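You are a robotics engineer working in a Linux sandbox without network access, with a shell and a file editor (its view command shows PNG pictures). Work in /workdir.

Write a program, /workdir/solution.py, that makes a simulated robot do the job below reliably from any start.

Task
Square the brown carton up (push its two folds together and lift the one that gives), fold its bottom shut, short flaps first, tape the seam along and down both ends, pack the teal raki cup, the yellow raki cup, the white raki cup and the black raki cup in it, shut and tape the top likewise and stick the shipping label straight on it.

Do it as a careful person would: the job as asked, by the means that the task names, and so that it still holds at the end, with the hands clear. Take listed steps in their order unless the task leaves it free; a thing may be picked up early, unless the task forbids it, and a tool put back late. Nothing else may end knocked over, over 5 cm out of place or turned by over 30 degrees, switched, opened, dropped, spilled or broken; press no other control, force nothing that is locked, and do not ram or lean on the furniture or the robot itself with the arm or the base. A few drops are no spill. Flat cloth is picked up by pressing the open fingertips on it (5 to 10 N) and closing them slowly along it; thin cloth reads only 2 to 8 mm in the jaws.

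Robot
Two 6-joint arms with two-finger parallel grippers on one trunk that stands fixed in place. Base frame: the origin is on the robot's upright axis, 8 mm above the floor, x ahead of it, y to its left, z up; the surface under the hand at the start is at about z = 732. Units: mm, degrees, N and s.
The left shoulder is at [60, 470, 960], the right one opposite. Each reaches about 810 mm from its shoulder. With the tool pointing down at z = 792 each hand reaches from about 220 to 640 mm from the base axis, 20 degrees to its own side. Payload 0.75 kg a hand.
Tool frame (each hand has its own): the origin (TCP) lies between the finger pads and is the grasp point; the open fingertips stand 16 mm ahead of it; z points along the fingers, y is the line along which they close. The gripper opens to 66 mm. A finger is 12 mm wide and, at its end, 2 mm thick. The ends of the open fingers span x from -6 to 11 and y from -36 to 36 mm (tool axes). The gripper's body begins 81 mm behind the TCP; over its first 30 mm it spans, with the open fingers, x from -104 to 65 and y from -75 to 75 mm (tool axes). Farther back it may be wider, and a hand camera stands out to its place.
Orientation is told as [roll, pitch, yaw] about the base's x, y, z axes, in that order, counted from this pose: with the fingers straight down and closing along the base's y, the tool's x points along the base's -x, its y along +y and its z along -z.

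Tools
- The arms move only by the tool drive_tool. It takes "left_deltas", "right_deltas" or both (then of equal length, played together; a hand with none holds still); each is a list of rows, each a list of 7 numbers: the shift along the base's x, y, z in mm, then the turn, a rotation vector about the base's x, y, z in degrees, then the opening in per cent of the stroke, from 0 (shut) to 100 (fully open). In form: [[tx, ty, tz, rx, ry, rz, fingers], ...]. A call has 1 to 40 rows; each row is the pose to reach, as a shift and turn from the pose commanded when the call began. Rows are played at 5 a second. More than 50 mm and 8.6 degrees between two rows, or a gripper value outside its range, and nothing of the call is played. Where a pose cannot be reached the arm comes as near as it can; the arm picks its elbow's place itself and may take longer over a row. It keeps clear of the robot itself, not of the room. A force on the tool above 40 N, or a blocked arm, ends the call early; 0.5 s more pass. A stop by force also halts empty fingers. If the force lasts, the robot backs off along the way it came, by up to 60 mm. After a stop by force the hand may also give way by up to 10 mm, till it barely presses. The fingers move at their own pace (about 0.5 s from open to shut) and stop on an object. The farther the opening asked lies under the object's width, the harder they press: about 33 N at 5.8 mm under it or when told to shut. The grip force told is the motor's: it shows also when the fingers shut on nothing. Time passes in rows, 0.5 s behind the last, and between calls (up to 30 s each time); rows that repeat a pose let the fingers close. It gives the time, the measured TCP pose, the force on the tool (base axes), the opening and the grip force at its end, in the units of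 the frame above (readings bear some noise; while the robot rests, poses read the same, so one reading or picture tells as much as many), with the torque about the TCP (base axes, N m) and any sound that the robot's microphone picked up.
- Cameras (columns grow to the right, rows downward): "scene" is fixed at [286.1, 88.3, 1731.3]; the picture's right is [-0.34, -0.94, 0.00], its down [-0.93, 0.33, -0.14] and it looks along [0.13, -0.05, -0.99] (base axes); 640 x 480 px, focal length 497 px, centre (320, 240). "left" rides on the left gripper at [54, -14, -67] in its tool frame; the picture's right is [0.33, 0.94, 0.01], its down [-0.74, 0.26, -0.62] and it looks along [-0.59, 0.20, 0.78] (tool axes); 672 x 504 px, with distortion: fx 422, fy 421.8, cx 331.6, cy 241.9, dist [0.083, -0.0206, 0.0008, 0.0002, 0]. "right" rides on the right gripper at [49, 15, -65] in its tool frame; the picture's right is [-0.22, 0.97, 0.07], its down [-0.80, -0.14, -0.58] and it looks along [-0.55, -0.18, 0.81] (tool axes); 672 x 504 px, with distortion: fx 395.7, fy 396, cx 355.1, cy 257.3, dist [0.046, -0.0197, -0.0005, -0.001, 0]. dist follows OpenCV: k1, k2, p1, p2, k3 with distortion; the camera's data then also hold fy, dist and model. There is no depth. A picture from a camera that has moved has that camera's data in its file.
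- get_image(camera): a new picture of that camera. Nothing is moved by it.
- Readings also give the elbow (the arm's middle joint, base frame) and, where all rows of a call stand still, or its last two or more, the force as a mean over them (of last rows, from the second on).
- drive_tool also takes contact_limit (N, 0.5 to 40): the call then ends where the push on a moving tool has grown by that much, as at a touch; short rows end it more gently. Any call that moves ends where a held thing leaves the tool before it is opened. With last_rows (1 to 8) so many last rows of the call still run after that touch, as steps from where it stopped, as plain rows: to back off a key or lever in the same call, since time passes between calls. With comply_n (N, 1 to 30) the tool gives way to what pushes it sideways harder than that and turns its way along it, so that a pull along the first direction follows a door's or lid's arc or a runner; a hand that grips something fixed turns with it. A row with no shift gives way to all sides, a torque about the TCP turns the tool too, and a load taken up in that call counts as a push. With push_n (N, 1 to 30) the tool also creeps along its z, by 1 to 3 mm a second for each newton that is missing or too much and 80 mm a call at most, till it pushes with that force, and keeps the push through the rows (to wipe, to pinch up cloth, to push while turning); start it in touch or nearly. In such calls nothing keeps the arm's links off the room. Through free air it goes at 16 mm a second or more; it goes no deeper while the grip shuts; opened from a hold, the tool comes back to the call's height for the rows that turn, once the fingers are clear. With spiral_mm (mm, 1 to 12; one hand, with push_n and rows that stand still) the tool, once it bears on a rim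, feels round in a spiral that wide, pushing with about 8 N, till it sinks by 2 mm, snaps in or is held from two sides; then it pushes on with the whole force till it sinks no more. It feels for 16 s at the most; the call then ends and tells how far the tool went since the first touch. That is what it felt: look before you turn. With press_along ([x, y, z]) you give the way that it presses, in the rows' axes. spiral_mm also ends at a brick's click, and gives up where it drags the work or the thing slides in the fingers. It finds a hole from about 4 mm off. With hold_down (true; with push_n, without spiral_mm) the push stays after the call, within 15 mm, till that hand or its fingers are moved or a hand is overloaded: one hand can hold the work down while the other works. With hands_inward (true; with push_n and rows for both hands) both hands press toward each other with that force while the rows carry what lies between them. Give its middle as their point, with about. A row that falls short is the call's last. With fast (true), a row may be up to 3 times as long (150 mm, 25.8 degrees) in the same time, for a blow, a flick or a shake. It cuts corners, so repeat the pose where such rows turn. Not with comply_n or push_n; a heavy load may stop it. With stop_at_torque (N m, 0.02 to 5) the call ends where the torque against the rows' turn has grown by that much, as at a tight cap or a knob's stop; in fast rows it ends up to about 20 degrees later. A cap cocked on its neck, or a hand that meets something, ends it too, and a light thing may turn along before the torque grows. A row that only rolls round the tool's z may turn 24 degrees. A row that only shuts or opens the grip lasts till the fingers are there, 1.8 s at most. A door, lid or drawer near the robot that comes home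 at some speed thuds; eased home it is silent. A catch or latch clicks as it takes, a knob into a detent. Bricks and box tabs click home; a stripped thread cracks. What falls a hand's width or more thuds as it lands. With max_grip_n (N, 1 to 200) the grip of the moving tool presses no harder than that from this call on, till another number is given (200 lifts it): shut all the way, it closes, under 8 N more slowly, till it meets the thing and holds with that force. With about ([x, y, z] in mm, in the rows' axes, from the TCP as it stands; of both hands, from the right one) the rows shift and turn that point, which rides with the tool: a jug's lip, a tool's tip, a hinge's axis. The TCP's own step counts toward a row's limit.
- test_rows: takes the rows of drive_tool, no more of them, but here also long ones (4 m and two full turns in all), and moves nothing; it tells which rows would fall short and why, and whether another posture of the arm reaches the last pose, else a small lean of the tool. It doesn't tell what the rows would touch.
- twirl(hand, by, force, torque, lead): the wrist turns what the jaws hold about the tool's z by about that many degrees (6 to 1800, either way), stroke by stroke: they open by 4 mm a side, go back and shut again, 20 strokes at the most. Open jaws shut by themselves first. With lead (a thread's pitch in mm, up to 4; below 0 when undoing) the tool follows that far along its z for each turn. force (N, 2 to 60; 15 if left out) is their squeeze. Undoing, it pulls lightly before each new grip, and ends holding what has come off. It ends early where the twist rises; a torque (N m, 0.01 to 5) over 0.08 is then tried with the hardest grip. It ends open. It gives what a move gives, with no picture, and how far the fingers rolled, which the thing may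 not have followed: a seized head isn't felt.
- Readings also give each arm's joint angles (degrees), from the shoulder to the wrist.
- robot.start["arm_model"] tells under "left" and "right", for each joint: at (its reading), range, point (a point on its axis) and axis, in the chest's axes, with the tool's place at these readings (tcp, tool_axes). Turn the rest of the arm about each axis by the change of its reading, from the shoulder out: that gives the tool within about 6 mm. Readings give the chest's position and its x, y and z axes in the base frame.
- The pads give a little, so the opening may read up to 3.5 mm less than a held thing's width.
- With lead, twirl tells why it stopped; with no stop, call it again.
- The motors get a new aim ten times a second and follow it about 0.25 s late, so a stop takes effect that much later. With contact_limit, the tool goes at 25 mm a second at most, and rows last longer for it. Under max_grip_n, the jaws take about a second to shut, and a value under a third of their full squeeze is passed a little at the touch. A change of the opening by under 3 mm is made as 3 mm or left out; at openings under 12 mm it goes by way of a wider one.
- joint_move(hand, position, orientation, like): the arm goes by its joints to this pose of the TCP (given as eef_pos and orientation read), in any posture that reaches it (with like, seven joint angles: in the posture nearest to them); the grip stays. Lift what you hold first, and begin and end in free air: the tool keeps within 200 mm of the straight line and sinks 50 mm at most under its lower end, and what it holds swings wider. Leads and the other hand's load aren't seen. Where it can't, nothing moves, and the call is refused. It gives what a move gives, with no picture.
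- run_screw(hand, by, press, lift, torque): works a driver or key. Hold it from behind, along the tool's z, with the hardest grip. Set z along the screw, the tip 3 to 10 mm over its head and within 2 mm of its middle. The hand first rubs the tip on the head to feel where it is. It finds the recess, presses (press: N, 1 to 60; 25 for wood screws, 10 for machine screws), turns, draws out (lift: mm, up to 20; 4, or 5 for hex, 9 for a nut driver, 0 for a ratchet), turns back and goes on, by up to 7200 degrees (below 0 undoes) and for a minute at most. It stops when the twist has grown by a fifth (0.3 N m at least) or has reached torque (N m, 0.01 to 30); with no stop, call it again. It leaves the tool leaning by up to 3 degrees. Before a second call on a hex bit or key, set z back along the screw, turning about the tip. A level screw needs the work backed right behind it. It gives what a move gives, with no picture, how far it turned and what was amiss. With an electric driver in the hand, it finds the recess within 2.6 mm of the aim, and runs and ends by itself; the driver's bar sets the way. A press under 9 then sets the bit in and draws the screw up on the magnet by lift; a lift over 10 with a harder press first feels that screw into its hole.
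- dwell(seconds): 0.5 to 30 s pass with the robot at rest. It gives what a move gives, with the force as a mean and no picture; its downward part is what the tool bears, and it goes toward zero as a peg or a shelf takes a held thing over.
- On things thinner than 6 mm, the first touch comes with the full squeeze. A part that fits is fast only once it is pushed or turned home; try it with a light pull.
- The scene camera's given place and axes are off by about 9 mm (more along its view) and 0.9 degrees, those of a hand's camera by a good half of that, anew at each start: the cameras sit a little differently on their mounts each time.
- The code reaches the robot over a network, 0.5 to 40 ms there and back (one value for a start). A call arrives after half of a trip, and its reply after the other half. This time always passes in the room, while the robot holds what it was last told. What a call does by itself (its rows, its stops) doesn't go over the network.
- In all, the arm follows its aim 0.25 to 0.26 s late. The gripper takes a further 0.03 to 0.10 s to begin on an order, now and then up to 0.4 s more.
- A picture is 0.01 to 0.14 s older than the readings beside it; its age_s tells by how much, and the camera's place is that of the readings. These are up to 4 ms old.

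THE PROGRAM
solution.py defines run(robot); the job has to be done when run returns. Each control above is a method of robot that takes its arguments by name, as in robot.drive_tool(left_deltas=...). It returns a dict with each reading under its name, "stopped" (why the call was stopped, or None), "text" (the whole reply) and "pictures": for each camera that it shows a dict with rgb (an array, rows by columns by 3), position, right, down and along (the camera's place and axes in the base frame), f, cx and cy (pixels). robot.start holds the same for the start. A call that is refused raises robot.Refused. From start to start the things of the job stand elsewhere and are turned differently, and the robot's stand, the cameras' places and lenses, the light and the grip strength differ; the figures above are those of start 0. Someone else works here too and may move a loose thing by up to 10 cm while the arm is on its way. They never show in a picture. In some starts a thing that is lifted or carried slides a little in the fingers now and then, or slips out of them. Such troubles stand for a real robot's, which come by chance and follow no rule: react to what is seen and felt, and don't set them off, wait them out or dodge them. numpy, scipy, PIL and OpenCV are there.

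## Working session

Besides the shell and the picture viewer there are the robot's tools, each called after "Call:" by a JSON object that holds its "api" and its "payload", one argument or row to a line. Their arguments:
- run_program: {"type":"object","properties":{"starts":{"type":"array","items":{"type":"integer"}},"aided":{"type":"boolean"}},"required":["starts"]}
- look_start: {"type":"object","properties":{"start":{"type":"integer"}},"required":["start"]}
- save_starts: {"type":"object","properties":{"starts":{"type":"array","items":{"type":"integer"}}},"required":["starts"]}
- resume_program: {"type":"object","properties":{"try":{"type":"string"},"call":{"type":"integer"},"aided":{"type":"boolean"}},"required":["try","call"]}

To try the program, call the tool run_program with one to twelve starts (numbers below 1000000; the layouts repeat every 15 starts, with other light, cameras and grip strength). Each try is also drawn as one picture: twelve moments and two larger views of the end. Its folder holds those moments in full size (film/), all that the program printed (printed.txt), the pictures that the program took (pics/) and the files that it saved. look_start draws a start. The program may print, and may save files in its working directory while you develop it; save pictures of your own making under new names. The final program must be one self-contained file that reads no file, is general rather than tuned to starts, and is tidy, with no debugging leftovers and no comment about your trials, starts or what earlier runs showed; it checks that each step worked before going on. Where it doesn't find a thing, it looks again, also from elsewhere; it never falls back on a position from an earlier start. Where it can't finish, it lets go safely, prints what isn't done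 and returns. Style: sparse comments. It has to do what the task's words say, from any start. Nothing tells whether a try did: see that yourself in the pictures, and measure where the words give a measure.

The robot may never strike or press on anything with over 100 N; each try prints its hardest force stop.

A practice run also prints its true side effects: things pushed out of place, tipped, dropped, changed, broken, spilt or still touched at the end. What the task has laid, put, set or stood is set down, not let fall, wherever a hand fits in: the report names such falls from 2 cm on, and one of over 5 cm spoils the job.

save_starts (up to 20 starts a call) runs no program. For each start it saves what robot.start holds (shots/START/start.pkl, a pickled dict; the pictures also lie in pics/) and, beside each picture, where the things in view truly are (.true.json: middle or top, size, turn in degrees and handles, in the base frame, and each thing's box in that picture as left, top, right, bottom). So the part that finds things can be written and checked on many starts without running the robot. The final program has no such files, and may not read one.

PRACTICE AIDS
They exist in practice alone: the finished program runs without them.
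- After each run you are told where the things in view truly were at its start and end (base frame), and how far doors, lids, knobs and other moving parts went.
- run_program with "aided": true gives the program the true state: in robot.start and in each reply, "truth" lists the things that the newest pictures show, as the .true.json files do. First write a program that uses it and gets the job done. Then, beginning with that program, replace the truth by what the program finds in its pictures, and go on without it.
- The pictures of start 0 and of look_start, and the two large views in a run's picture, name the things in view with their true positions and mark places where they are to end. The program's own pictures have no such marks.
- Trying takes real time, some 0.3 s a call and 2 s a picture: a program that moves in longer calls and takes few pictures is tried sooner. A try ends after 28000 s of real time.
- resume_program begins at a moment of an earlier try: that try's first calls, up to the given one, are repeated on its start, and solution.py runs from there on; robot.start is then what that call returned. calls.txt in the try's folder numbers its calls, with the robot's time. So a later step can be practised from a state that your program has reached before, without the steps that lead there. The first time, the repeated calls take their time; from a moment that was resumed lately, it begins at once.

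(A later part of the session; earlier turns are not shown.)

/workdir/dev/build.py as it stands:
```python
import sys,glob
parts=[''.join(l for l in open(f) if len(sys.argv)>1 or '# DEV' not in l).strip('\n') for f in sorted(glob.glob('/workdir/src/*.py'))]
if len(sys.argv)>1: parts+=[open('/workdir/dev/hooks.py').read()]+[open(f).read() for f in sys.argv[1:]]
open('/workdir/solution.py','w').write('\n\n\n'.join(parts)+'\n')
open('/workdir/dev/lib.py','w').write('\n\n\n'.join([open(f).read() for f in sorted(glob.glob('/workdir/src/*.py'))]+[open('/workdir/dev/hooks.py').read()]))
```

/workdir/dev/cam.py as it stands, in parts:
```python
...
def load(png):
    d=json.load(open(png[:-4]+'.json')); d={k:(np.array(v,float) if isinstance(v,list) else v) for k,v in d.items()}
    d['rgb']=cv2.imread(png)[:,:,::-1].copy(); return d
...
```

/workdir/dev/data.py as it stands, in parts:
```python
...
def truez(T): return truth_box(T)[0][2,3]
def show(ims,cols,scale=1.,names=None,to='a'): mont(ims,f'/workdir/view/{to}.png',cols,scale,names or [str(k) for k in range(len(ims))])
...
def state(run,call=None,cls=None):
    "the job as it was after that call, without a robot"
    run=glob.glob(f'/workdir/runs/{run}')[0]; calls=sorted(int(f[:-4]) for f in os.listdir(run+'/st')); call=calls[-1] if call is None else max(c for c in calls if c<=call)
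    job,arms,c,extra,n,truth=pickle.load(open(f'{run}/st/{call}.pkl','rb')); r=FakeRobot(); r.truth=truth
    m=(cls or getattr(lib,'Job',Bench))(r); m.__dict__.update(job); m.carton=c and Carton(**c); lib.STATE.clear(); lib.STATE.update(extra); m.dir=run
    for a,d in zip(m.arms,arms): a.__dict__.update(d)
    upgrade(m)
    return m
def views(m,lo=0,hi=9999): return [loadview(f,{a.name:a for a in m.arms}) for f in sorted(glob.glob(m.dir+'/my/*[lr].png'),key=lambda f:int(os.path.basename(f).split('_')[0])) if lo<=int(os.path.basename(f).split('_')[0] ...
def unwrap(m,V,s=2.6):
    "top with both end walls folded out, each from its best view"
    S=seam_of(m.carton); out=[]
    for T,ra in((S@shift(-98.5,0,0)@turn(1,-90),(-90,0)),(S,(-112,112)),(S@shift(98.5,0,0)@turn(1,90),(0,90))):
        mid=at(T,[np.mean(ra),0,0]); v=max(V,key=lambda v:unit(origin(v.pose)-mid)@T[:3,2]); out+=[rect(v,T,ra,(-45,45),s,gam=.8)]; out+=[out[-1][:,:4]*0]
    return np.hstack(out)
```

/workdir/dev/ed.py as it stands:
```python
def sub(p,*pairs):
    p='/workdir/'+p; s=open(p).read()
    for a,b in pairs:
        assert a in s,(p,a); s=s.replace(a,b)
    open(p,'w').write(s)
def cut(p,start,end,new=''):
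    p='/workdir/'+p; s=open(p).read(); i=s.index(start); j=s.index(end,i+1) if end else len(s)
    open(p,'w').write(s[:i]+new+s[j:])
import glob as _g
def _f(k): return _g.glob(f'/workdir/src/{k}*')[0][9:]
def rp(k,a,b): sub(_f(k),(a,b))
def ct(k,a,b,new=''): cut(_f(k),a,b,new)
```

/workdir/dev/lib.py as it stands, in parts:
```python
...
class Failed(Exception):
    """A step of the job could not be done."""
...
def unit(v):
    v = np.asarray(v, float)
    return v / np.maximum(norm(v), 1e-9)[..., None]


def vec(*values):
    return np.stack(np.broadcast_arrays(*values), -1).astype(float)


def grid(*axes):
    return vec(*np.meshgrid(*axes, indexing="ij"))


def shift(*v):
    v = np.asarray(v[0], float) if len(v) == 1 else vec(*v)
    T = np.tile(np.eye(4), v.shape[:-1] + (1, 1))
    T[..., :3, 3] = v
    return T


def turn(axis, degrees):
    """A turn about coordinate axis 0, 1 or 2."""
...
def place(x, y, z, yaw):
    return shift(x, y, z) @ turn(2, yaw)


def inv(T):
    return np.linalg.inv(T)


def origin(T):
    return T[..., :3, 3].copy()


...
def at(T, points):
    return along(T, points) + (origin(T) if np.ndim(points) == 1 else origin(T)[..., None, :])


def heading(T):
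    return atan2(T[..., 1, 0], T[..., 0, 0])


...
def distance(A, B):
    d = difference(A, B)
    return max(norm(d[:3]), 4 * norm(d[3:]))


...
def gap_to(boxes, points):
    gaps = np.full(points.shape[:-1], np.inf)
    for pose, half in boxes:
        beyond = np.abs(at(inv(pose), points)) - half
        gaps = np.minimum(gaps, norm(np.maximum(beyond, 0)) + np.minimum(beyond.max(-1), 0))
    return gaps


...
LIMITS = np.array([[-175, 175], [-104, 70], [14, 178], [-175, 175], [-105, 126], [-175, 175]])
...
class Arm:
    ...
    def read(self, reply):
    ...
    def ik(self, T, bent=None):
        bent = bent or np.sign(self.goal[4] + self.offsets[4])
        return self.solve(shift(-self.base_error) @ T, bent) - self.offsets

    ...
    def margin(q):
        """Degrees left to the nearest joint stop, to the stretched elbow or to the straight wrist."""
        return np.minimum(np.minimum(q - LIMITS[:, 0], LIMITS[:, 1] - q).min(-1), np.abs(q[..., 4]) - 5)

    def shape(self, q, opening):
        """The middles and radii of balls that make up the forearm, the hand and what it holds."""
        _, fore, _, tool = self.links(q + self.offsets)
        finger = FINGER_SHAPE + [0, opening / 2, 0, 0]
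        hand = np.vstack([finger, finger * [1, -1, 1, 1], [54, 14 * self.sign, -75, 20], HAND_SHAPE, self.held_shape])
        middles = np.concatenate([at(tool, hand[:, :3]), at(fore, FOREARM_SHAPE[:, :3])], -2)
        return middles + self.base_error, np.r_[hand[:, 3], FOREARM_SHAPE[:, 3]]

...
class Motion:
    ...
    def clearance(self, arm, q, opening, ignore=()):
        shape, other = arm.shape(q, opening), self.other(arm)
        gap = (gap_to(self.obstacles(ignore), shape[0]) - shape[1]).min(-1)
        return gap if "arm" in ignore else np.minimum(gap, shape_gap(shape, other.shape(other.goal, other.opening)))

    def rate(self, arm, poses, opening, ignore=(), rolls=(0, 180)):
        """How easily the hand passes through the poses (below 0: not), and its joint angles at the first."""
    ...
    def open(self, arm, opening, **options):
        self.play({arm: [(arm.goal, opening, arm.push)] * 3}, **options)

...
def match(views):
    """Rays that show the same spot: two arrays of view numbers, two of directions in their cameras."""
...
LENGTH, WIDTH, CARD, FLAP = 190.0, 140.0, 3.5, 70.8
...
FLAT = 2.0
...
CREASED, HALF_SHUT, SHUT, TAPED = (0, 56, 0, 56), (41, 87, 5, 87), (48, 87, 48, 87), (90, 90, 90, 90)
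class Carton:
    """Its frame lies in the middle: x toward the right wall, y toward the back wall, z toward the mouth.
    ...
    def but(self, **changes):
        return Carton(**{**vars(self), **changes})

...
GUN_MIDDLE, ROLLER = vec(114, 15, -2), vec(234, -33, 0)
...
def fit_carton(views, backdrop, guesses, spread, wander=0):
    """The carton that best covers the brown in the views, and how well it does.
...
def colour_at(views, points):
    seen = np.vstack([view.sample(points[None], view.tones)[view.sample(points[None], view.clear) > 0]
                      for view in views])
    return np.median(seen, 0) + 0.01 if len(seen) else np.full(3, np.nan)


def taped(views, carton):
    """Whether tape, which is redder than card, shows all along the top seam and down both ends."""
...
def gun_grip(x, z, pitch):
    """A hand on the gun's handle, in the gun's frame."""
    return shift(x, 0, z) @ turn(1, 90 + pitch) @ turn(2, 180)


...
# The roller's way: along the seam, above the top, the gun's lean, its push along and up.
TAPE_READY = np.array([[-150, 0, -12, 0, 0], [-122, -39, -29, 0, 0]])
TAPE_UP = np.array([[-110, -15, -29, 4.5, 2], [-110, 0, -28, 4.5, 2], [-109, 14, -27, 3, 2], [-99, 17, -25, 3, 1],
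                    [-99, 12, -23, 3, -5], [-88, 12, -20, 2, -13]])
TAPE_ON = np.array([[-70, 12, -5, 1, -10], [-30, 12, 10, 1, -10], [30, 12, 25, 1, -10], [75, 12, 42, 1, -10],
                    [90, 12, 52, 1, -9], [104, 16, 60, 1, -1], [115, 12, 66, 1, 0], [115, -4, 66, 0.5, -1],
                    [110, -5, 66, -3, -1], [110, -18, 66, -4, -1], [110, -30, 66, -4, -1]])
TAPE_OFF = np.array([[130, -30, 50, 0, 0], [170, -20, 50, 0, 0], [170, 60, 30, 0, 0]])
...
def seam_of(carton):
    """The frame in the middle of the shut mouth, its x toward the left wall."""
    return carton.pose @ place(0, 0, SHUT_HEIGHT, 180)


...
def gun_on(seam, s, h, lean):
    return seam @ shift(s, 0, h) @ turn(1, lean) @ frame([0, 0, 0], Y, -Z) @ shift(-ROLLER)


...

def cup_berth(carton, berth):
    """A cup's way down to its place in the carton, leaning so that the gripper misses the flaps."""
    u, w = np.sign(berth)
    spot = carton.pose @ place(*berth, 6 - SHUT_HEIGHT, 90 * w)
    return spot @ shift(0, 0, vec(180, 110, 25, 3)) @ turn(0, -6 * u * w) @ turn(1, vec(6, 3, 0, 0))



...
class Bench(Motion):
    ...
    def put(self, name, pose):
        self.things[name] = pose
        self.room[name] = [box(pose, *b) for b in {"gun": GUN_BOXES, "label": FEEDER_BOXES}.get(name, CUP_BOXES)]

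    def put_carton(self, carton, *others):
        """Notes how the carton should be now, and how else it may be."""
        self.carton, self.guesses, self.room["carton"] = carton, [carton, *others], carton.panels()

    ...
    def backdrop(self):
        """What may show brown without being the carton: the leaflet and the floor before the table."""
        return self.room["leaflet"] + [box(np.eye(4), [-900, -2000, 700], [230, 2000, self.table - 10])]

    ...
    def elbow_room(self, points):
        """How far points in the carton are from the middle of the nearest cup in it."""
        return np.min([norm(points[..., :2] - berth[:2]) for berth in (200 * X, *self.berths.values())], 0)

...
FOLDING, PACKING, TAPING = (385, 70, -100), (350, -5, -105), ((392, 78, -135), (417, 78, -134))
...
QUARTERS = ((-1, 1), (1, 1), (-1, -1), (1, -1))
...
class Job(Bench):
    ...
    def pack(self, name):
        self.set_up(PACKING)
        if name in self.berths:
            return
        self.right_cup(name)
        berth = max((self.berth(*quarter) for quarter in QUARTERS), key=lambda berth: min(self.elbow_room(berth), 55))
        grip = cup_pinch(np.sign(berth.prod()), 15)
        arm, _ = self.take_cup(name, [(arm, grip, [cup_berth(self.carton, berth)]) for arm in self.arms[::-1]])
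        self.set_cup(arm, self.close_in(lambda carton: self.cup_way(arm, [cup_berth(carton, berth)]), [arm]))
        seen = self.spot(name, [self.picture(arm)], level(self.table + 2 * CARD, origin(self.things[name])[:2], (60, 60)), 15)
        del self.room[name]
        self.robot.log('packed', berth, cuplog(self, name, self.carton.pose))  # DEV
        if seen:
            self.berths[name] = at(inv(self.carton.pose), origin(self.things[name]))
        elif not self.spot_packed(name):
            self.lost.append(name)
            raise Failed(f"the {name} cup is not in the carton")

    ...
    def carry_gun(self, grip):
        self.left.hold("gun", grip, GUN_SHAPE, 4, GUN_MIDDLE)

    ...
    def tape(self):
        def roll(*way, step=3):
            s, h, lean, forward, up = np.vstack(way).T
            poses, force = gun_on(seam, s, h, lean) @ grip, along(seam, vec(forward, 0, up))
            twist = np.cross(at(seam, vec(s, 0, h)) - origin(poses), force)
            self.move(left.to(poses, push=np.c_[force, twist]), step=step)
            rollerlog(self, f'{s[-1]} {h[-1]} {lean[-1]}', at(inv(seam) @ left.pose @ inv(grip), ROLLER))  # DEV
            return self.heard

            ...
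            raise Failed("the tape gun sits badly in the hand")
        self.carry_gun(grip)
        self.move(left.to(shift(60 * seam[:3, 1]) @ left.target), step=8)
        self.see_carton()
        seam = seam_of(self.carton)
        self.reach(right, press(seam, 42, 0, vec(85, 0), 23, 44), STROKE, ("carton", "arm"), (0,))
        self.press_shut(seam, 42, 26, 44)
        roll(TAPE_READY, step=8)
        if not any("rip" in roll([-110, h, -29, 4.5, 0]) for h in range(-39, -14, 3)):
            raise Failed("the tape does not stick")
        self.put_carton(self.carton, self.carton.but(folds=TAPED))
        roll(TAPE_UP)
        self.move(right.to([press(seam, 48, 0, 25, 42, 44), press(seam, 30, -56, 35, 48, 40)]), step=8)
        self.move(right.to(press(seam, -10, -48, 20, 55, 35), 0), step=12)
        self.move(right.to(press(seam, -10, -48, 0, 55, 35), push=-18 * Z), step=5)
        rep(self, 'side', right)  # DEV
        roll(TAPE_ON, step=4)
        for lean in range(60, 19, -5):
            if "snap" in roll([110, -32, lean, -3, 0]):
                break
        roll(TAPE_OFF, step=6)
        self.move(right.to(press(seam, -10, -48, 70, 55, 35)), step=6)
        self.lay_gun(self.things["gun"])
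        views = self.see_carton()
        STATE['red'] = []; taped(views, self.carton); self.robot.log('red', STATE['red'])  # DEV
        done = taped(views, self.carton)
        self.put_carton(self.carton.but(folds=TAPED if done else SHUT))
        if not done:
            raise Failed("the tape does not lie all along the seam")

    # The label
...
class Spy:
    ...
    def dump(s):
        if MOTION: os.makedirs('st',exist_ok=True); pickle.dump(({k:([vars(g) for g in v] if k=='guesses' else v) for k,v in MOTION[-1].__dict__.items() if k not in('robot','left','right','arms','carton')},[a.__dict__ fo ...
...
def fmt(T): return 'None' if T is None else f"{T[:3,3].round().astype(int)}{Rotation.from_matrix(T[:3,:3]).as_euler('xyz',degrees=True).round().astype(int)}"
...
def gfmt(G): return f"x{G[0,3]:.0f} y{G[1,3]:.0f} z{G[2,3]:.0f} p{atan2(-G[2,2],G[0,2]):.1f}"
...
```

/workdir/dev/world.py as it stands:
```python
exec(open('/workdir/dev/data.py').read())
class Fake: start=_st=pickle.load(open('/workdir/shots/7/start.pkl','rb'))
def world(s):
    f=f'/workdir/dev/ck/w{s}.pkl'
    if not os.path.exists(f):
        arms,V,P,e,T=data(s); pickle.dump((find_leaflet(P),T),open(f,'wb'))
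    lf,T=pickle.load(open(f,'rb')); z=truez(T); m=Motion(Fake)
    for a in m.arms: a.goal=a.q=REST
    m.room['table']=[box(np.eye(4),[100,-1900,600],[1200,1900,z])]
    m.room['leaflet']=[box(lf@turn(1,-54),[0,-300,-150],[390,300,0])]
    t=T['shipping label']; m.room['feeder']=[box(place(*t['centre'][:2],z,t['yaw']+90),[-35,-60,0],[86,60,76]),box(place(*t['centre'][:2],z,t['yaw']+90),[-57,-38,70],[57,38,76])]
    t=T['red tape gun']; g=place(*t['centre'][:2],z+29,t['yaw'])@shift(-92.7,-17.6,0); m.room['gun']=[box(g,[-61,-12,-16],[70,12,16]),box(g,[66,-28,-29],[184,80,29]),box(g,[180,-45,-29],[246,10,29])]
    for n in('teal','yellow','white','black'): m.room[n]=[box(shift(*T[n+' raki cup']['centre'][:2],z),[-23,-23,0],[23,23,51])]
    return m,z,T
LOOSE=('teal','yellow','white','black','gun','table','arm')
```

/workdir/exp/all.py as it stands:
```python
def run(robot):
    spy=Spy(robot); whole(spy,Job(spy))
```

```bash
cd /workdir && cat dev/why.py | head -30; ./p <<'E'
m=state('098_start73',526)
R=m.right
print(R.held,m.berths,fmt(m.carton.pose),m.left.goal,[k for k in m.room])
berth = max((m.berth(*quarter) for quarter in QUARTERS), key=lambda berth: min(m.elbow_room(berth), 55)); print(berth)
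way=cup_berth(m.carton,berth)@R.grip
for bent in(1,-1):
    q=R.ik(way,bent); print(q,R.margin(q),m.clearance(R,q,4,("table","carton")),m.clearance(R,q,4,("table","carton","arm")))
print(m.rate(R,way,0,("table","carton"),(0,)))
print({k:fmt(v) for k,v in m.things.items()})
E
```

```text
exec(open('/workdir/dev/world.py').read())
m,z,T=world(0); L,R=m.arms
for s in (2,5,8,11): w=world(s)[0]; m.room[f'f{s}']=w.room['feeder']; m.room[f'l{s}']=w.room['leaflet']
F=turn(2,180)
def lp(c,side,fold,end,slant,back=0):
    k=1 if (side==FRONT)==(end==RIGHT) else -1
    return c.flap(side, fold) @ frame([77*k, 52, 0], [-k*sin(slant), -cos(slant), 0], -Y) @ shift(0, 0, -back)
def why(a,p,o=24,ig=LOOSE):
    p=np.array(p); e,q0=m.rate(a,p,o,ig)
    if e>12: return '%3d   '%e
    q=a.ik(p,np.sign(q0[4])); sh=a.shape(q,o); g={n:(gap_to(b,sh[0])-sh[1]).min() for n,b in m.room.items() if n not in ig}; n=min(g,key=g.get)
    mg=np.minimum(q-LIMITS[:,0],LIMITS[:,1]-q).min(0)
    return '%3d%-3s'%(e,n[:2] if g[n]<e+3 else 'j%d'%mg.argmin() if mg.min()<e+3 else 'sg')
if __name__=='__main__':
 for A in((375,60,-95),(375,60,-105)):
  for h in (116.4,47.5):
    c=Carton(place(*A[:2],z+h,A[2]),90); d=Carton(place(400,70,z+h,-135),90); mid=c.but(pose=between(c.pose,d.pose,2)[0])
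    for a,end in((R,RIGHT),(L,LEFT)):
      for side in(FRONT,BACK):
        out=[]
        for sl in(30,45,55):
            p=np.array([lp(c,side,0,end,sl,50)]+[lp(c,side,f,end,sl) for f in(0,25,50,72,45)]); p2=np.array([lp(k,side,45,end,sl) for k in(c,mid,d)]+[lp(d,side,45,end,sl,60)])
            out.append(f'{sl}:'+why(a,p)+why(a,np.r_[p,p2])+'/'+why(a,p@F)+why(a,np.r_[p,p2]@F))
        print(A,h,a.name[0],NAMES[side][0],' | '.join(out))
yellow {'teal': array([-29.7,  30.1, -15.5])} [354   0 793][   0    0 -104] [-10. -35. 125.   0.  70.   0.] ['trunk', 'table', 'leaflet', 'carton', 'label', 'white', 'black', 'gun']
[34. 30.]
[[ 55.9  58.1  11.2  -6.8 114.6  69.5]
 [ 57.2  48.6  43.4  -8.7  91.7  75. ]
 [ 58.4  51.7  54.4 -12.   77.6  80.2]
 [ 58.4  53.5  55.3 -12.2  75.   81. ]] [-2.8 21.4 18.3 16.5] [178.8 136.3 104.7  99.4] [178.8 136.3 104.7  99.4]
[[  55.9   58.1   11.2  173.2 -111.6 -110.5]
 [  57.2   48.6   43.4  171.3  -88.6 -105. ]
 [  58.4   51.7   54.4  168.   -74.5  -99.8]
 [  58.4   53.5   55.3  167.8  -71.9  -99. ]] [-6.6  3.7  7.   7.2] [178.8 136.3 104.7  99.4] [178.8 136.3 104.7  99.4]
(np.float64(-2.762666815356825), array([ 55.9,  58.1,  11.2,  -6.8, 114.6,  69.5]))
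{'gun': '[449 570 774][  0   0 -18]', 'label': '[ 603 -181  820][  0   0 -13]', 'teal': '[392  25 754][0 0 0]', 'yellow': '[ 511 -161  745][0 0 0]', 'white': '[ 400 -200  746][0 0 0]', 'black': '[400 500 746][0 0 0]'}
```

```bash
cd /workdir && ./p 100 <<'E'
import re
rows=[]
for run in sorted(glob.glob('/workdir/runs/09[5-8]_*')):
    L=[int(l.split()[0][1:]) for l in open(run+'/out.txt') if ' red ' in l]
    for c in L:
        m=state(os.path.basename(run),c-1); V=views(m,c-20,c)[-4:]
        carton,fit=fit_carton(V,m.backdrop(),m.guesses,(15,15,0,6,5))
        rows.append((run[-2:],c,V,carton))
pickle.dump([(a,b,V,vars(c)) for a,b,V,c in rows],open('/workdir/dev/ck/taped.pkl','wb'))
print(len(rows))
class M: pass
ims=[]
for a,b,V,c in rows:
    m=M(); m.carton=c; ims.append(unwrap(m,V,1.3))
show(ims,3,1.,[f'{a} {b}' for a,b,_,_ in rows])
E
```

```text
24
```

View /workdir/view/a.png

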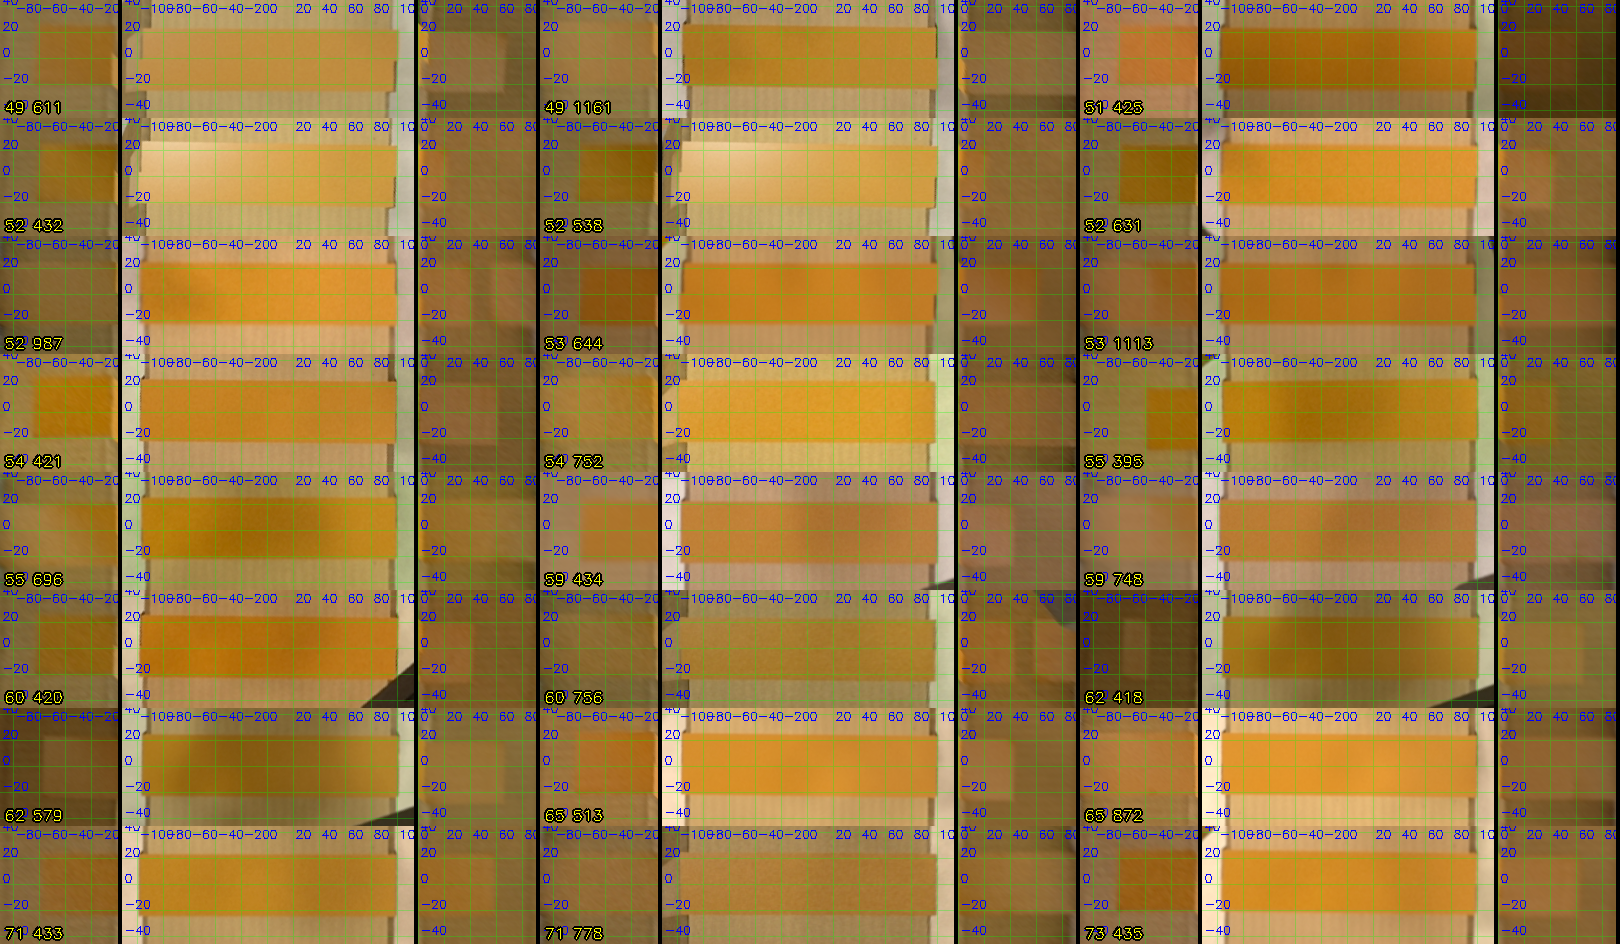

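```bash
cd /workdir && python3 - <<'P'
import sys,re,glob
for d in sorted(glob.glob('/workdir/runs/09[5-8]_*')):
  o=None
  for l in open(d+'/out.txt'):
    l=re.sub(r'\.0? ',' ',re.sub(r' +',' ',l)).replace('[ ','[').replace('.]',']'); w=l.split()
    if len(w)<3: continue
    if w[1]=='grip': o=''
    if o is None: continue
    if 'heard' in l: o+=''.join({'rip':'r','snap':'S'}.get(x.strip(),'?') for x in l.split('heard:')[1].split(','))+' '
    k=re.match(r'#\d+ (-?\d+) (-?\d+) (-?\d+) (\[.*?\]) true \[.*? (\S+)\] lean(\S+)',l)
    if k and k[1] in('-110','-88','110'): o+=f'<{k[5]}>'
    if w[1]=='red': print(d[-2:],w[0],o); o=None
P
```

```text
49 #611 r <-43>rr <13>rrrr rrr rrr rr <-46><-46><-45><-43>S <-42>
49 #1161 r <-43>rr <14>rrr rrrr rr rrSr <-51><-49><-48><-47>S <-46>
51 #425 <-52><-50><-49><-47>r <-45>rrr <12>rrr rrr rrr rr <-45><-50><-48><-49>S <-46>
52 #432 r <-41>rrrr <12>rrr rrrrr rr r <-35><-35><-35><-34><-40><-38><-38>S <-38>
52 #538 r <-42>rrrr <13>rrr rrrrr rr <-31><-33><-33><-33><-31><-32><-31><-32><-33><-32>S 
52 #631 r <-40>rrr <13>rrrr rrrrr rr r <-37><-37><-37><-35><-34>S <-33>
52 #987 r <-40>rrrr <14>rrr rrrrr rr r <-37><-38><-37><-37><-36>S <-36>
53 #644 r <-39>rrr <13>rrrr rrrr rrr r <-40>r <-39><-38><-38><-40>S <-37>
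53 #1113 r <-39>rrrr <13>rrr rrrr rrr r <-39><-39><-39><-39>S <-38>
54 #421 r <-40>rrrr <13>rrr rrrr rrr r <-40>r <-40><-39><-39><-39>S <-37>
54 #752 r <-43>rrr <13>rrr rrrr rrr rr <-43><-43><-43><-41>S <-41>
55 #395 r <-39>r <13>rrr rrrrr rr r <-45><-45><-45><-44>S <-43>
55 #696 r <-40>rrrr <12>rrr rrrrr rr rr <-43><-42><-40><-40>S <-38>
59 #434 r <-41>rrrr <14>rrr rrrrr rr r <-38><-39><-38><-39><-38>S <-37>
59 #748 r <-40>rrrr <13>rrr rrrrr rr r <-40>r <-38><-39><-39>S <-38>
60 #420 r <-39>rrr <13>r rrr rrrrr rr r <-37><-37><-37><-36><-35>S <-35>
60 #756 r <-39>rrrr <13>rrr rrrrr rr r <-40><-37><-38><-37><-37>S <-36>
62 #418 r <-43>Sr <13>rrr rrrr rrr rr <-49><-47><-48><-45>S <-44>
62 #579 <-41>r <-36>r <13>rrrr rrrr rr rr <-49><-49><-47><-46>S <-46>
65 #513 r <-41>rrrr <13>rrr rrrrr rr r <-38><-40><-39><-41><-39>S <-38>
65 #872 r <-41>rrrr <13>rrr rrrrr rr r <-40>r <-41><-41><-41><-40>S <-38>
71 #433 r <-42>rrrr <14>rrr rrrr rrr r <-39>r <-40><-39><-39><-39>S <-38>
71 #778 r <-42>rrrr <13>rrr rrrr rrr rr <-43><-41><-40><-41><-39>S <-38>
73 #435 r <-42>rrrr <13>rrr rrrr rrr rr <-44><-44><-45><-43><-43>S <-41>
```

```bash
cd /workdir; ./p 100 <<'E'
rows=pickle.load(open('/workdir/dev/ck/taped.pkl','rb'))
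P=[];N=[]
for a,b,V,c in rows:
    c=Carton(**c); seam=seam_of(c)
    faces = [(seam @ shift((LENGTH / 2 + CARD) * end, 0, 0) @ turn(1, 90 * end), end * vec(10, 20, 30,72,82)) for end in (-1, 1)]
    for k,(face, places) in enumerate(faces + [(seam, range(-85, 86, 17))]):
        view = max(V, key=lambda view: unit(origin(view.pose) - origin(face)) @ face[:3, 2])
        for s in places:
            on, beside = [colour_at([view], at(face, vec(s, y, 0))) for y in (np.r_[-14:15], np.r_[-55:-38, 38:55])]
            on2, beside2 = [colour_at([view], at(face, grid(s+np.r_[-3:4], y, [0]).reshape(-1,3))) for y in (np.r_[-14:15], np.r_[-50:-34, 34:50])]
            r=np.r_[int(a),b,k,s,100*on/beside,100*on2/beside2]
            if k<2 and abs(s)>60:
                if not c.sealed: N.append(r)
            elif (b==418 and k==0) or (a=='52' and b in(432,538) and k==1 and abs(s)>15): (N if b==418 or abs(s)>25 else []).append(r)
            else: P.append(r)
P=np.array(P);N=np.array(N)
for o in (4,7):
  for nm,f in(('r/g',lambda A:A[:,o]/A[:,o+1]),('r/b',lambda A:A[:,o]/A[:,o+2]),('r',lambda A:A[:,o]/100),('r^1.3/g',lambda A:(A[:,o]/100)**1.3/(A[:,o+1]/100)),('r^1.2/g',lambda A:(A[:,o]/100)**1.2/(A[:,o+1]/100))):
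    print(o,nm,'pos',np.sort(100*f(P))[:8],'neg',np.sort(100*f(N))[-6:])
print(P[np.argsort(P[:,7]/P[:,8])[:6]]); print(N[np.argsort(N[:,7]/N[:,8])[-4:]])
E
```

```text
4 r/g pos [102.  103.8 104.7 104.9 105.  105.2 105.3 105.7] neg [101.1 101.2 101.3 101.7 101.8 102.3]
4 r/b pos [91.8 93.5 95.6 96.5 96.8 97.3 97.4 97.7] neg [103.4 103.6 105.1 105.9 106.5 107.4]
4 r pos [93.7 94.2 94.5 94.7 95.  95.9 96.2 96.9] neg [103.1 103.3 103.5 103.6 103.7 104. ]
4 r^1.3/g pos [108.7 110.3 111.  111.2 111.5 111.6 111.6 111.9] neg [101.4 101.5 101.7 101.8 102.1 102.1]
4 r^1.2/g pos [106.4 108.1 108.9 109.3 109.7 109.9 109.9 110. ] neg [101.3 101.4 101.5 101.6 101.7 102. ]
7 r/g pos [102.4 104.8 105.1 105.2 105.3 105.4 105.6 105.6] neg [100.8 100.8 101.  101.  101.1 101.7]
7 r/b pos [93.2 93.4 94.9 96.  96.6 96.7 97.2 98.2] neg [102.5 102.6 104.  104.9 104.9 105.9]
7 r pos [93.3 94.4 95.2 95.4 95.6 95.6 96.  96.4] neg [102.  102.2 102.6 102.7 102.7 102.9]
7 r^1.3/g pos [109.1 111.4 111.6 111.6 111.6 112.  112.1 112.2] neg [100.9 101.  101.1 101.1 101.3 101.5]
7 r^1.2/g pos [106.8 109.4 109.8 109.8 109.8 109.8 109.9 109.9] neg [100.8 100.8 101.  101.  101.  101.3]
[[  62.   579.     0.   -30.   124.   121.6  135.   123.4  120.5  132.3]
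 [  49.   611.     1.    30.   126.6  120.6  135.4  126.7  121.   135.6]
 [  62.   579.     0.   -20.   122.4  117.8  122.1  122.3  116.3  118.4]
 [  49.  1161.     1.    20.   123.2  117.5  126.1  123.7  117.6  126. ]
 [  49.  1161.     1.    30.   124.2  118.   126.8  124.5  118.2  128.7]
 [  54.   421.     1.    20.   121.8  116.4  126.2  122.6  116.3  127.7]]
[[ 51.  425.    1.   82.   97.8  96.7  94.6  96.9  95.9  92.4]
 [ 52.  631.    0.  -72.  101.   99.3  99.7 101.4 100.3 100.6]
 [ 55.  395.    1.   72.   96.6  94.9  90.6  96.7  95.7  94.4]
 [ 51.  425.    1.   72.   95.3  93.2  88.8  96.5  94.9  95.6]]
```

```bash
cd /workdir && python - <<'E'
import sys; sys.path.insert(0,'dev')
from ed import *
rp('50','''            on, beside = [colour_at([view], at(face, vec(s, y, 0))) for y in (np.r_[-14:15], np.r_[-55:-38, 38:55])]
            STATE.setdefault('red', []).append(round(100 * on[0] / on[1] / beside[0] * beside[1]) if on[0] + beside[0] > 0 else 0)  # DEV
            if on[0] / on[1] < 1.03 * beside[0] / beside[1]:
''','''            r, g, _ = np.divide(*[colour_at([view], at(face, grid(s + np.r_[-3:4], y, [0]).reshape(-1, 3)))
                                  for y in (np.r_[-14:15], np.r_[-50:-34, 34:50])])
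            STATE.setdefault('red', []).append(round(100 * r ** 1.3 / g) if r > 0 else 0)  # DEV
            if r ** 1.3 < 1.05 * g:
''')
rp('60','''def cup_berth(carton, berth):
    """A cup's way down to its place in the carton, leaning so that the gripper misses the flaps."""''','''def down_into(carton, berth):
    """The ways of a cup down to its place in the carton, leaning so that the gripper misses the flaps."""''')
rp('60','''    return spot @ shift(0, 0, vec(180, 110, 25, 3)) @ turn(0, -6 * u * w) @ turn(1, vec(6, 3, 0, 0))''','''    return [spot @ shift(0, 0, vec(180, 110, 25, 3)) @ turn(0, -6 * u * w) @ turn(1, vec(lean, 3, 0, 0)) for lean in (6, 16)]''')
rp('80','[cup_berth(self.carton, berth)]','down_into(self.carton, berth)')
rp('80','[cup_berth(carton, berth)]','down_into(carton, berth)')
rp('60','[-122, -39, -29, 0, 0]]','[-122, -42, -29, 0, 0]]')
rp('60','[110, -18, 66, -4, -1], [110, -30, 66, -4, -1]]','[110, -12, 66, -4, -1], [110, -23, 66, -4, -1]]')
rp('80','''        if not any("rip" in roll([-110, h, -29, 4.5, 0]) for h in range(-39, -14, 3)):
            raise Failed("the tape does not stick")
        self.put_carton(self.carton, self.carton.but(folds=TAPED))
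        roll(TAPE_UP)
''','''        give = 0
        for h in (-42, *range(-42, -17, 3)):
            sticks = "rip" in roll([give - 110, h, -29, 4.5, 0])
            # What the gun gives in the grip is missing from the push.
            give = np.clip(at(inv(seam) @ left.pose @ inv(grip), ROLLER)[0] + 106, 0, 16)
            if sticks:
                break
        else:
            raise Failed("the tape does not stick")
        self.put_carton(*[self.carton.but(folds=folds) for folds in (SHUT, TAPED)])
        roll(TAPE_UP[:2] + [give, 0, 0, 0, 0], TAPE_UP[2:])
''')
rp('80','''        for lean in range(60, 19, -5):
            if "snap" in roll([110, -32, lean, -3, 0]):
''','''        end = next((h for h in range(-28, -40, -3) if roll([110, h, 66, -4, -1])), -40)
        for lean in range(60, 19, -5):
            if "snap" in roll([110, end - 1, lean, -3, 0]):
''')
rp('80','''        done = taped(views, self.carton)
        self.put_carton(self.carton.but(folds=TAPED if done else SHUT))
        if not done:
            raise Failed("the tape does not lie all along the seam")
''','''        if not taped(views, self.carton):
            self.put_carton(*[self.carton.but(folds=folds) for folds in (SHUT, TAPED)])
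            raise Failed("the tape does not lie all along the seam")
        self.put_carton(self.carton.but(folds=TAPED))
''')
E
cat dev/sim.py
```

```text
# offline: whole job with a robot that follows exactly, stubbed vision and optional random mishaps
from data import *
import traceback,random
class Ideal(FakeRobot):
    fresh={}; n=0; p=0; last={'clock':0}; loud=False
    class Refused(Exception): pass
    def box(s): return np.eye(4),0
    def log(s,*a):
        if a[0] in('RETRY','FAILED') or s.loud: print('  ',s.n,*a)
    def pic(s,*a): pass
    def dump(s): pass
    def __getattr__(s,n):
        def call(**k):
            s.n+=1; return dict(stopped='mishap' if n=='drive_tool' and random.random()<s.p else None,text='')
        return call
class Dry(Job):
    def take(m,r): m.heard='rip snap'; return r
    def play(m,paths,**k):
        for a,p in paths.items():
            a.q=p[-1][0]; a.width=p[-1][1] or (a.width if a.held else 4)
        Job.play(m,paths,**k)
    def grasp(m,a,what,lo,hi,f=200): m.open(a,0); a.width=(lo+hi)/2
    def see_label(m): m.look(m.left,origin(seam_of(m.carton)),280*Z); return seam_of(m.carton)@shift(0,-26,0)
    def picture(m,a): return None
    def find(m,name,*a): return m.things[name],.5
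    def crack(m,base,h):
        m.move(m.left.to(left_fold(base)),m.right.to(right_fold(base,2))); return 0
    def choose(m,a,options,o,ig=(),rolls=(0,180)):
        try: k,q=Job.choose(m,a,options,o,ig,rolls)
        except Failed: print('  NO',a.name,{k:why(m,a,p,o,ig,rolls) for k,p in list(options.items())[:8]}); raise
        w=why(m,a,options[k],o,ig,rolls)
        if int(w[:3])<m.tight: print('  tight',a.name,'/'.join(f.name for f in traceback.extract_stack()[-5:-2]),k,w)
        return k,q
    tight=4
def stub():
    lib.cuplog=lib.rep=lib.lablog=lib.rollerlog=lib.off=lib.coff=lambda *a:0
    lib.fit_carton=lambda v,b,g,*a:(g[0],.95); lib.agreement=lambda *a:.9; lib.taped=lambda *a:True
    lib.find_pinch=lambda *a:(np.zeros(3),1)
    lib.find_grip=lambda *a:(gun_grip(40,0,35),1.7)
def why(m,a,p,o=24,ig=(),rolls=(0,180)):
    p=np.reshape(p,(-1,4,4)); e,q0=m.rate(a,p,o,ig,rolls)
    if e>12: return '%3d     '%e
    if a.fk(q0)[:3,0]@p[0][:3,0]<0: p=p@turn(2,180)
    q=a.ik(p,np.sign(q0[4])); sh=a.shape(q,o); g={n:(gap_to(b,sh[0])-sh[1]).min(-1) for n,b in m.room.items() if n not in ig}; n=min(g,key=lambda n:g[n].min())
    mg=np.minimum(q-LIMITS[:,0],LIMITS[:,1]-q)
    return '%3d%-5s'%(max(e,-99),n[:3]+str(g[n].argmin()) if g[n].min()<e+3 else 'j%d@%d'%(mg.min(0).argmin(),mg.min(1).argmin()) if mg.min()<e+3 else 'sg%d'%np.abs(q[:,4]).argmin())
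def dry(run,call=None):
    m=state(run,call,Dry); m.robot=Ideal(); stub(); return m
def dry_layout(s):
    stub(); lf,T,bare=pickle.load(open(f'/workdir/dev/ck/d{s}.pkl','rb')); m=Dry(Ideal()); m.table=truez(T); m.put_table(m.table,lf,300); m.put_carton(true_carton(T).but(shear=FLAT,folds=[0]*4))
    for a in m.arms: a.goal=a.q=REST; a.anchored=True
    for n in('gun','label')+CUPS: m.put(n,true_pose(T,n))
    m.gun_home=m.things['gun']
    m.bare=ndimage.binary_closing(bare|(gap_to(m.obstacles(("table","leaflet","trunk","label")),MAP+(m.table+5)*Z)<25),iterations=4); return m
if __name__=='__main__':
    for s in eval(sys.argv[1]):
        t=time.time(); random.seed(s); m=dry_layout(s%15); m.robot.p=float(sys.argv[2]) if len(sys.argv)>2 else 0
        if m.robot.p: lib.retried=lambda m,e: 'mishap' in str(e) or retried(m,e); m.tight=0
        try: whole(m.robot,m,'square')
        except Exception: print(traceback.format_exc()[-420:])
        print('layout',s,m.robot.n,'calls',round(time.time()-t),'s',flush=True)
```

```bash
cd /workdir && ./p <<'E'
C=[]
for run in sorted(glob.glob('/workdir/runs/09[1-8]_*')):
    try: m=state(os.path.basename(run))
    except Exception as e: continue
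    C.append([(a.offsets,a.base_error,a.mount) for a in m.arms]); s=int(run.split('start')[1]); print(s,s%15,round(m.table),end=' | ')
for s in range(15):
    try: arms=pickle.load(open(f'/workdir/dev/ck/cal{s}.pkl','rb'))[0]
    except Exception: continue
    arms=list(arms.values()) if isinstance(arms,dict) else arms
    C.append([(a.offsets,a.base_error,a.mount) for a in arms])
pickle.dump(C,open('/workdir/dev/ck/offsets.pkl','wb')); O=np.array([a[0] for c in C for a in c]); print(len(C),O.std(0),np.abs(O).max(0))
print([round(truez(pickle.load(open(f'/workdir/dev/ck/d{s}.pkl','rb'))[1])) for s in range(15)])
E
python - <<'E'
s=open('/workdir/dev/sim.py').read()
s=s.replace('''if __name__=='__main__':''','''def shake(m,seed):
    "another stand height, calibration, and noisy outcomes"
    r=np.random.default_rng(seed); C=pickle.load(open('/workdir/dev/ck/offsets.pkl','rb'))
    for k,a in enumerate(m.arms): a.offsets,a.base_error,a.mount=C[r.integers(len(C))][k]
    D=shift(*r.normal(0,3,2),r.uniform(729,749)-m.table); m.table+=D[2,3]
    for n in('table','leaflet'): m.room[n]=[(D@p,h) for p,h in m.room[n]]
    for n in list(m.things): m.put(n,D@m.things[n])
    m.gun_home=m.things['gun']; m.put_carton(m.carton.but(pose=D@m.carton.pose)); last=[None]
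    def fit(v,b,g,*a):
        c=g[0]
        if last[0] is None or distance(last[0],c.pose)>1:
            o=shift(origin(c.pose)); k=1 if c.shear>FLAT else .4; c=c.but(pose=o@place(*r.normal(0,5*k,2),0,r.normal(0,2.5*k))@inv(o)@c.pose)
        last[0]=c.pose; return c,.95
    lib.fit_carton=fit; g=[gun_grip(45,0,33),gun_grip(48,0,47)][r.integers(2)]; lib.find_grip=lambda *a:(g,1.7)
if __name__=='__main__':''').replace("        if m.robot.p:","        if s>=15: shake(m,s); m.tight=0\n        if m.robot.p:").replace("print('layout',s,","print('layout',s,s%15,")
open('/workdir/dev/sim.py','w').write(s)
E
python dev/build.py exp/all.py; cd dev; export OMP_NUM_THREADS=1 OPENBLAS_NUM_THREADS=1; (nohup python sim.py 'range(15,45)' > /tmp/s1.txt 2>&1 &) ; (nohup python sim.py 'range(45,75)' > /tmp/s2.txt 2>&1 &) ; sleep 100; cat /tmp/s1.txt /tmp/s2.txt | cut -c1-200
```

```text
30 0 728 | 32 2 731 | 33 3 741 | 34 4 730 | 30 0 728 | 33 3 741 | 34 4 731 | 35 5 739 | 36 6 745 | 38 8 745 | 32 2 731 | 45 0 729 | 47 2 730 | 48 3 741 | 49 4 733 | 50 5 739 | 49 4 733 | 51 6 744 | 52 7 751 | 53 8 746 | 54 9 739 | 55 10 736 | 56 11 742 | 59 14 741 | 32 2 731 | 60 0 731 | 62 2 731 | 65 5 741 | 71 11 742 | 73 13 745 | 45 [0.9 0.4 0.3 2.4 1.3 1.6] [2.3 1.  0.8 5.9 2.5 5. ]
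[732, 734, 734, 740, 732, 738, 748, 750, 746, 734, 735, 745, 734, 744, 743]
layout 15 0 415 calls 32 s
layout 16 1 376 calls 33 s
  NO left {0: ' -4tru1 '}
   333 RETRY the left hand has no room to work ['tape2068', 'reach502', 'choose29', 'choose396']
  NO left {0: ' -4tru1 '}
   352 RETRY the left hand has no room to work ['tape2068', 'reach502', 'choose29', 'choose396']
  NO left {0: ' -4tru1 '}
   371 RETRY the left hand has no room to work ['tape2068', 'reach502', 'choose29', 'choose396']
  NO left {0: ' -4tru1 '}
   390 RETRY the left hand has no room to work ['tape2068', 'reach502', 'choose29', 'choose396']
   400 FAILED the left hand has no room to work
layout 17 2 400 calls 34 s
  NO left {0: ' -2j2@0 ', 1: ' -2j2@0 '}
   210 RETRY the left hand has no room to work ['pack1699', 'close_in1431', '<lambda>1699', 'cup_way1673', 'reach502', 'choose29', 'choose396']
  NO left {0: ' -2j2@0 ', 1: ' -2j2@0 '}
   226 RETRY the left hand has no room to work ['pack1699', 'close_in1431', '<lambda>1699', 'cup_way1673', 'reach502', 'choose29', 'choose396']
  NO left {0: ' -2j2@0 ', 1: ' -2j2@0 '}
   242 RETRY the left hand has no room to work ['pack1699', 'close_in1431', '<lambda>1699', 'cup_way1673', 'reach502', 'choose29', 'choose396']
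  NO left {0: ' -2j2@0 ', 1: ' -2j2@0 '}
   258 RETRY the left hand has no room to work ['pack1699', 'close_in1431', '<lambda>1699', 'cup_way1673', 'reach502', 'choose29', 'choose396']
   265 FAILED the left hand has no room to work
layout 45 0 265 calls 25 s
layout 46 1 377 calls 34 s
layout 47 2 419 calls 36 s
```

```bash
sleep 575; echo
```

```text
(no output)
```

```bash
sleep 330; cat > /workdir/dev/d.sh <<'E'
#!/bin/bash
# digest of dry runs
cat ${@:-/tmp/s1.txt /tmp/s2.txt} | python3 -c "
import sys,re
b=[];n=0
for l in sys.stdin:
    l=re.sub(r' +',' ',l.strip())
    if l.startswith('layout'):
        n+=1
        if b: print(' '.join(l.split()[1:3]),' ; '.join(b)[:420])
        b=[]
    else:
        l=re.sub(r'^\d+ ','',l).replace(\"'\",'').replace(', reach502, choose29, choose396','').replace('hand has no room to work','room'); l=re.sub(r'(?<=[a-z>_]{4})\d{2,}','',l).replace(', reach, choose, choose','')
        if l.startswith('FAILED'): l='FAILED'
        if l not in b: b.append(l)
print(n,'runs')"
E
chmod +x /workdir/dev/d.sh; /workdir/dev/d.sh
```

```text
17 2 NO left {0:  -4tru1 } ; RETRY the left room [tape] ; FAILED
19 4 RETRY the tape gun sits badly in the hand [tape] ; FAILED
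21 6 RETRY the tape gun sits badly in the hand [tape] ; FAILED
22 7 RETRY the tape gun sits badly in the hand [tape] ; FAILED
24 9 RETRY the tape gun sits badly in the hand [tape] ; FAILED
25 10 tight left guarded/attempt/tape 0 -1tru1
27 12 NO left {0:  -3tru1 } ; RETRY the left room [tape] ; FAILED
30 0 NO left {0:  -2j2@0 , 1:  -2j2@0 } ; RETRY the left room [pack, close_in, <lambda>, cup_way] ; FAILED
35 5 RETRY the tape gun sits badly in the hand [tape] ; FAILED
45 0 NO left {0:  -2j2@0 , 1:  -2j2@0 } ; RETRY the left room [pack, close_in, <lambda>, cup_way] ; FAILED
53 8 NO right {0:  -2j2@0 , 1:  -2j2@0 } ; RETRY the right room [pack, close_in, <lambda>, cup_way] ; FAILED
56 11 RETRY the tape gun sits badly in the hand [tape] ; FAILED
57 12 RETRY the tape gun sits badly in the hand [tape] ; FAILED
60 0 NO left {0:  -2j2@0 , 1:  -2j2@0 } ; RETRY the left room [pack, close_in, <lambda>, cup_way] ; FAILED
61 1 RETRY the tape gun sits badly in the hand [tape] ; FAILED
62 2 NO right {0:  -2j2@0 , 1:  -2j2@0 } ; RETRY the right room [pack, close_in, <lambda>, cup_way] ; FAILED
70 10 NO right {0:  -3j2@0 , 1:  -3j2@0 } ; RETRY the right room [pack, close_in, <lambda>, cup_way] ; FAILED
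60 runs
```

```bash
cd /workdir && python - <<'E'
import sys; sys.path.insert(0,'dev')
from ed import *
rp('60','''    return [spot @ shift(0, 0, vec(180, 110, 25, 3)) @ turn(0, -6 * u * w) @ turn(1, vec(lean, 3, 0, 0)) for lean in (6, 16)]''','''    return [spot @ shift(0, 0, vec(180, 110, 25, 3)) @ turn(0, vec(lean, lean / 2, 0, 0) - 6 * u * w) @ turn(1, vec(6, 3, 0, 0))
            for lean in (0, 14, -14)]''')
E
python dev/build.py exp/all.py; ./p <<'E'
import re
D=[]
for run in sorted(glob.glob('/workdir/runs/09[5-8]_*')):
    L=open(run+'/out.txt').read().split('\n')
    for k,l in enumerate(L):
        if '===== tape' in l:
            m=state(os.path.basename(run),int(l.split()[0][1:])+1); c=m.carton; D.append(np.r_[c.sealed,origin(c.pose)[:2],heading(c.pose)]-np.r_[0,TAPING[c.sealed]])
D=np.array(D)
for k in(0,1): print(D[D[:,0]==k].mean(0),D[D[:,0]==k].std(0),(D[:,0]==k).sum())
C=pickle.load(open('/workdir/dev/ck/offsets.pkl','rb')); r=np.random.default_rng(0); L=m.left
W=np.vstack([TAPE_READY, TAPE_UP, TAPE_ON, TAPE_OFF]).T[:3]
from collections import Counter
for sealed in(0,1):
  for g in (gun_grip(45,0,33),gun_grip(48,0,47),gun_grip(45,0,40)):
    out=Counter(); M=[];G=[]; m.carry_gun(g)
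    for _ in range(200):
        L.offsets,L.base_error,_=C[r.integers(len(C))][0]; x,y,h=TAPING[sealed]+r.normal(0,[5,5,2.5])
        c=Carton(place(x,y,r.uniform(729,749)+(47.5 if sealed else 116.4),h),90); q=L.ik(gun_on(seam_of(c),*W)@g,1); mg=L.margin(q); k=mg.argmin(); M.append(mg.min())
        sh=L.shape(q,22); gp=(gap_to(m.room['trunk'],sh[0])-sh[1]); G.append(gp.min())
        if mg.min()<2: out[int(k),int(np.minimum(q[k]-LIMITS[:,0],LIMITS[:,1]-q[k]).argmin())]+=1
        if gp.min()<-5: out['tr',*map(int,np.unravel_index(gp.argmin(),gp.shape))]+=1
    print(sealed,gfmt(g),np.percentile(M,[5,50]),np.percentile(G,[5,50]),dict(out))
print(np.c_[W.T,q,gp.min(1)])
E
```

```text
[0.  5.1 5.8 0.9] [0.  3.4 3.5 1.4] 12
[1.  3.3 0.9 1.2] [0.  1.3 1.5 0.9] 10
0 x45 y0 z0 p33.0 [-2.7 14.6] [20.4 30. ] {(14, 2): 8, (3, 2): 8, (4, 2): 11, (21, 2): 5, (20, 2): 3, (2, 2): 4, (1, 2): 7}
0 x48 y0 z0 p47.0 [26.9 31.3] [19.  28.7] {}
0 x45 y0 z0 p40.0 [19.5 26.7] [19.6 29.1] {}
1 x45 y0 z0 p33.0 [-2.7 12.8] [-4.3 12. ] {(20, 2): 8, (1, 2): 1, (18, 1): 2, (15, 1): 5, ('tr', 1, 36): 7, (14, 1): 1, (17, 1): 1}
1 x48 y0 z0 p47.0 [16.7 20.3] [-2.1 10.4] {('tr', 1, 36): 7}
1 x45 y0 z0 p40.0 [11.2 18.3] [-4.1 11.4] {('tr', 1, 36): 9}
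[[-150.     0.   -12.    80.5   30.8   65.   -38.7   63.    44.8   41.1]
 [-122.   -42.   -29.    85.7   44.1   58.1  -51.4   71.3   46.9   12.3]
 [-110.   -15.   -29.    84.7   40.7   59.   -50.7   72.2   44.3   29.7]
 [-110.     0.   -28.    84.4   39.2   58.3  -49.5   72.9   42.6   35. ]
 [-109.    14.   -27.    83.9   37.7   57.6  -48.4   73.5   41.1   43.9]
 [ -99.    17.   -25.    82.2   34.1   62.1  -47.1   70.7   41.4   54.1]
 [ -99.    12.   -23.    81.3   32.5   64.7  -46.    68.3   42.3   54.4]
 [ -88.    12.   -20.    78.9   28.5   69.8  -44.1   64.3   42.4   65.2]
 [ -70.    12.    -5.    68.    16.5   83.3  -29.6   49.4   36.3  100.1]
 [ -30.    12.    10.    51.     8.8   93.3    0.6   38.3   10.6  146.8]
 [  30.    12.    25.    29.8   10.3   95.    38.6   45.   -25.8  203.2]
 [  75.    12.    42.    12.7   21.7   87.6   58.1   62.5  -40.4  240.8]
 [  90.    12.    52.     6.5   30.3   81.4   64.5   71.6  -41.9  251.5]
 [ 104.    16.    60.     2.4   37.9   74.6   68.5   78.8  -40.4  260.8]
 [ 115.    12.    66.    -0.2   44.7   69.    71.4   83.6  -39.   268.1]
 [ 115.    -4.    66.    -0.2   46.2   69.5   71.7   83.   -40.9  265. ]
 [ 110.    -5.    66.     0.2   45.6   70.8   72.    82.5  -41.5  264.7]
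 [ 110.   -12.    66.     0.2   46.3   71.    72.1   82.2  -42.4  264.7]
 [ 110.   -23.    66.     0.2   47.4   71.1   72.3   81.9  -43.6  261.3]
 [ 130.   -30.    50.     3.5   36.4   77.5   63.3   72.2  -46.1  278. ]
 [ 170.   -20.    50.     0.1   40.8   67.4   61.    77.5  -42.2  281.2]
 [ 170.    60.    30.     9.2   21.9   70.8   43.9   70.   -32.3  307.1]]
```

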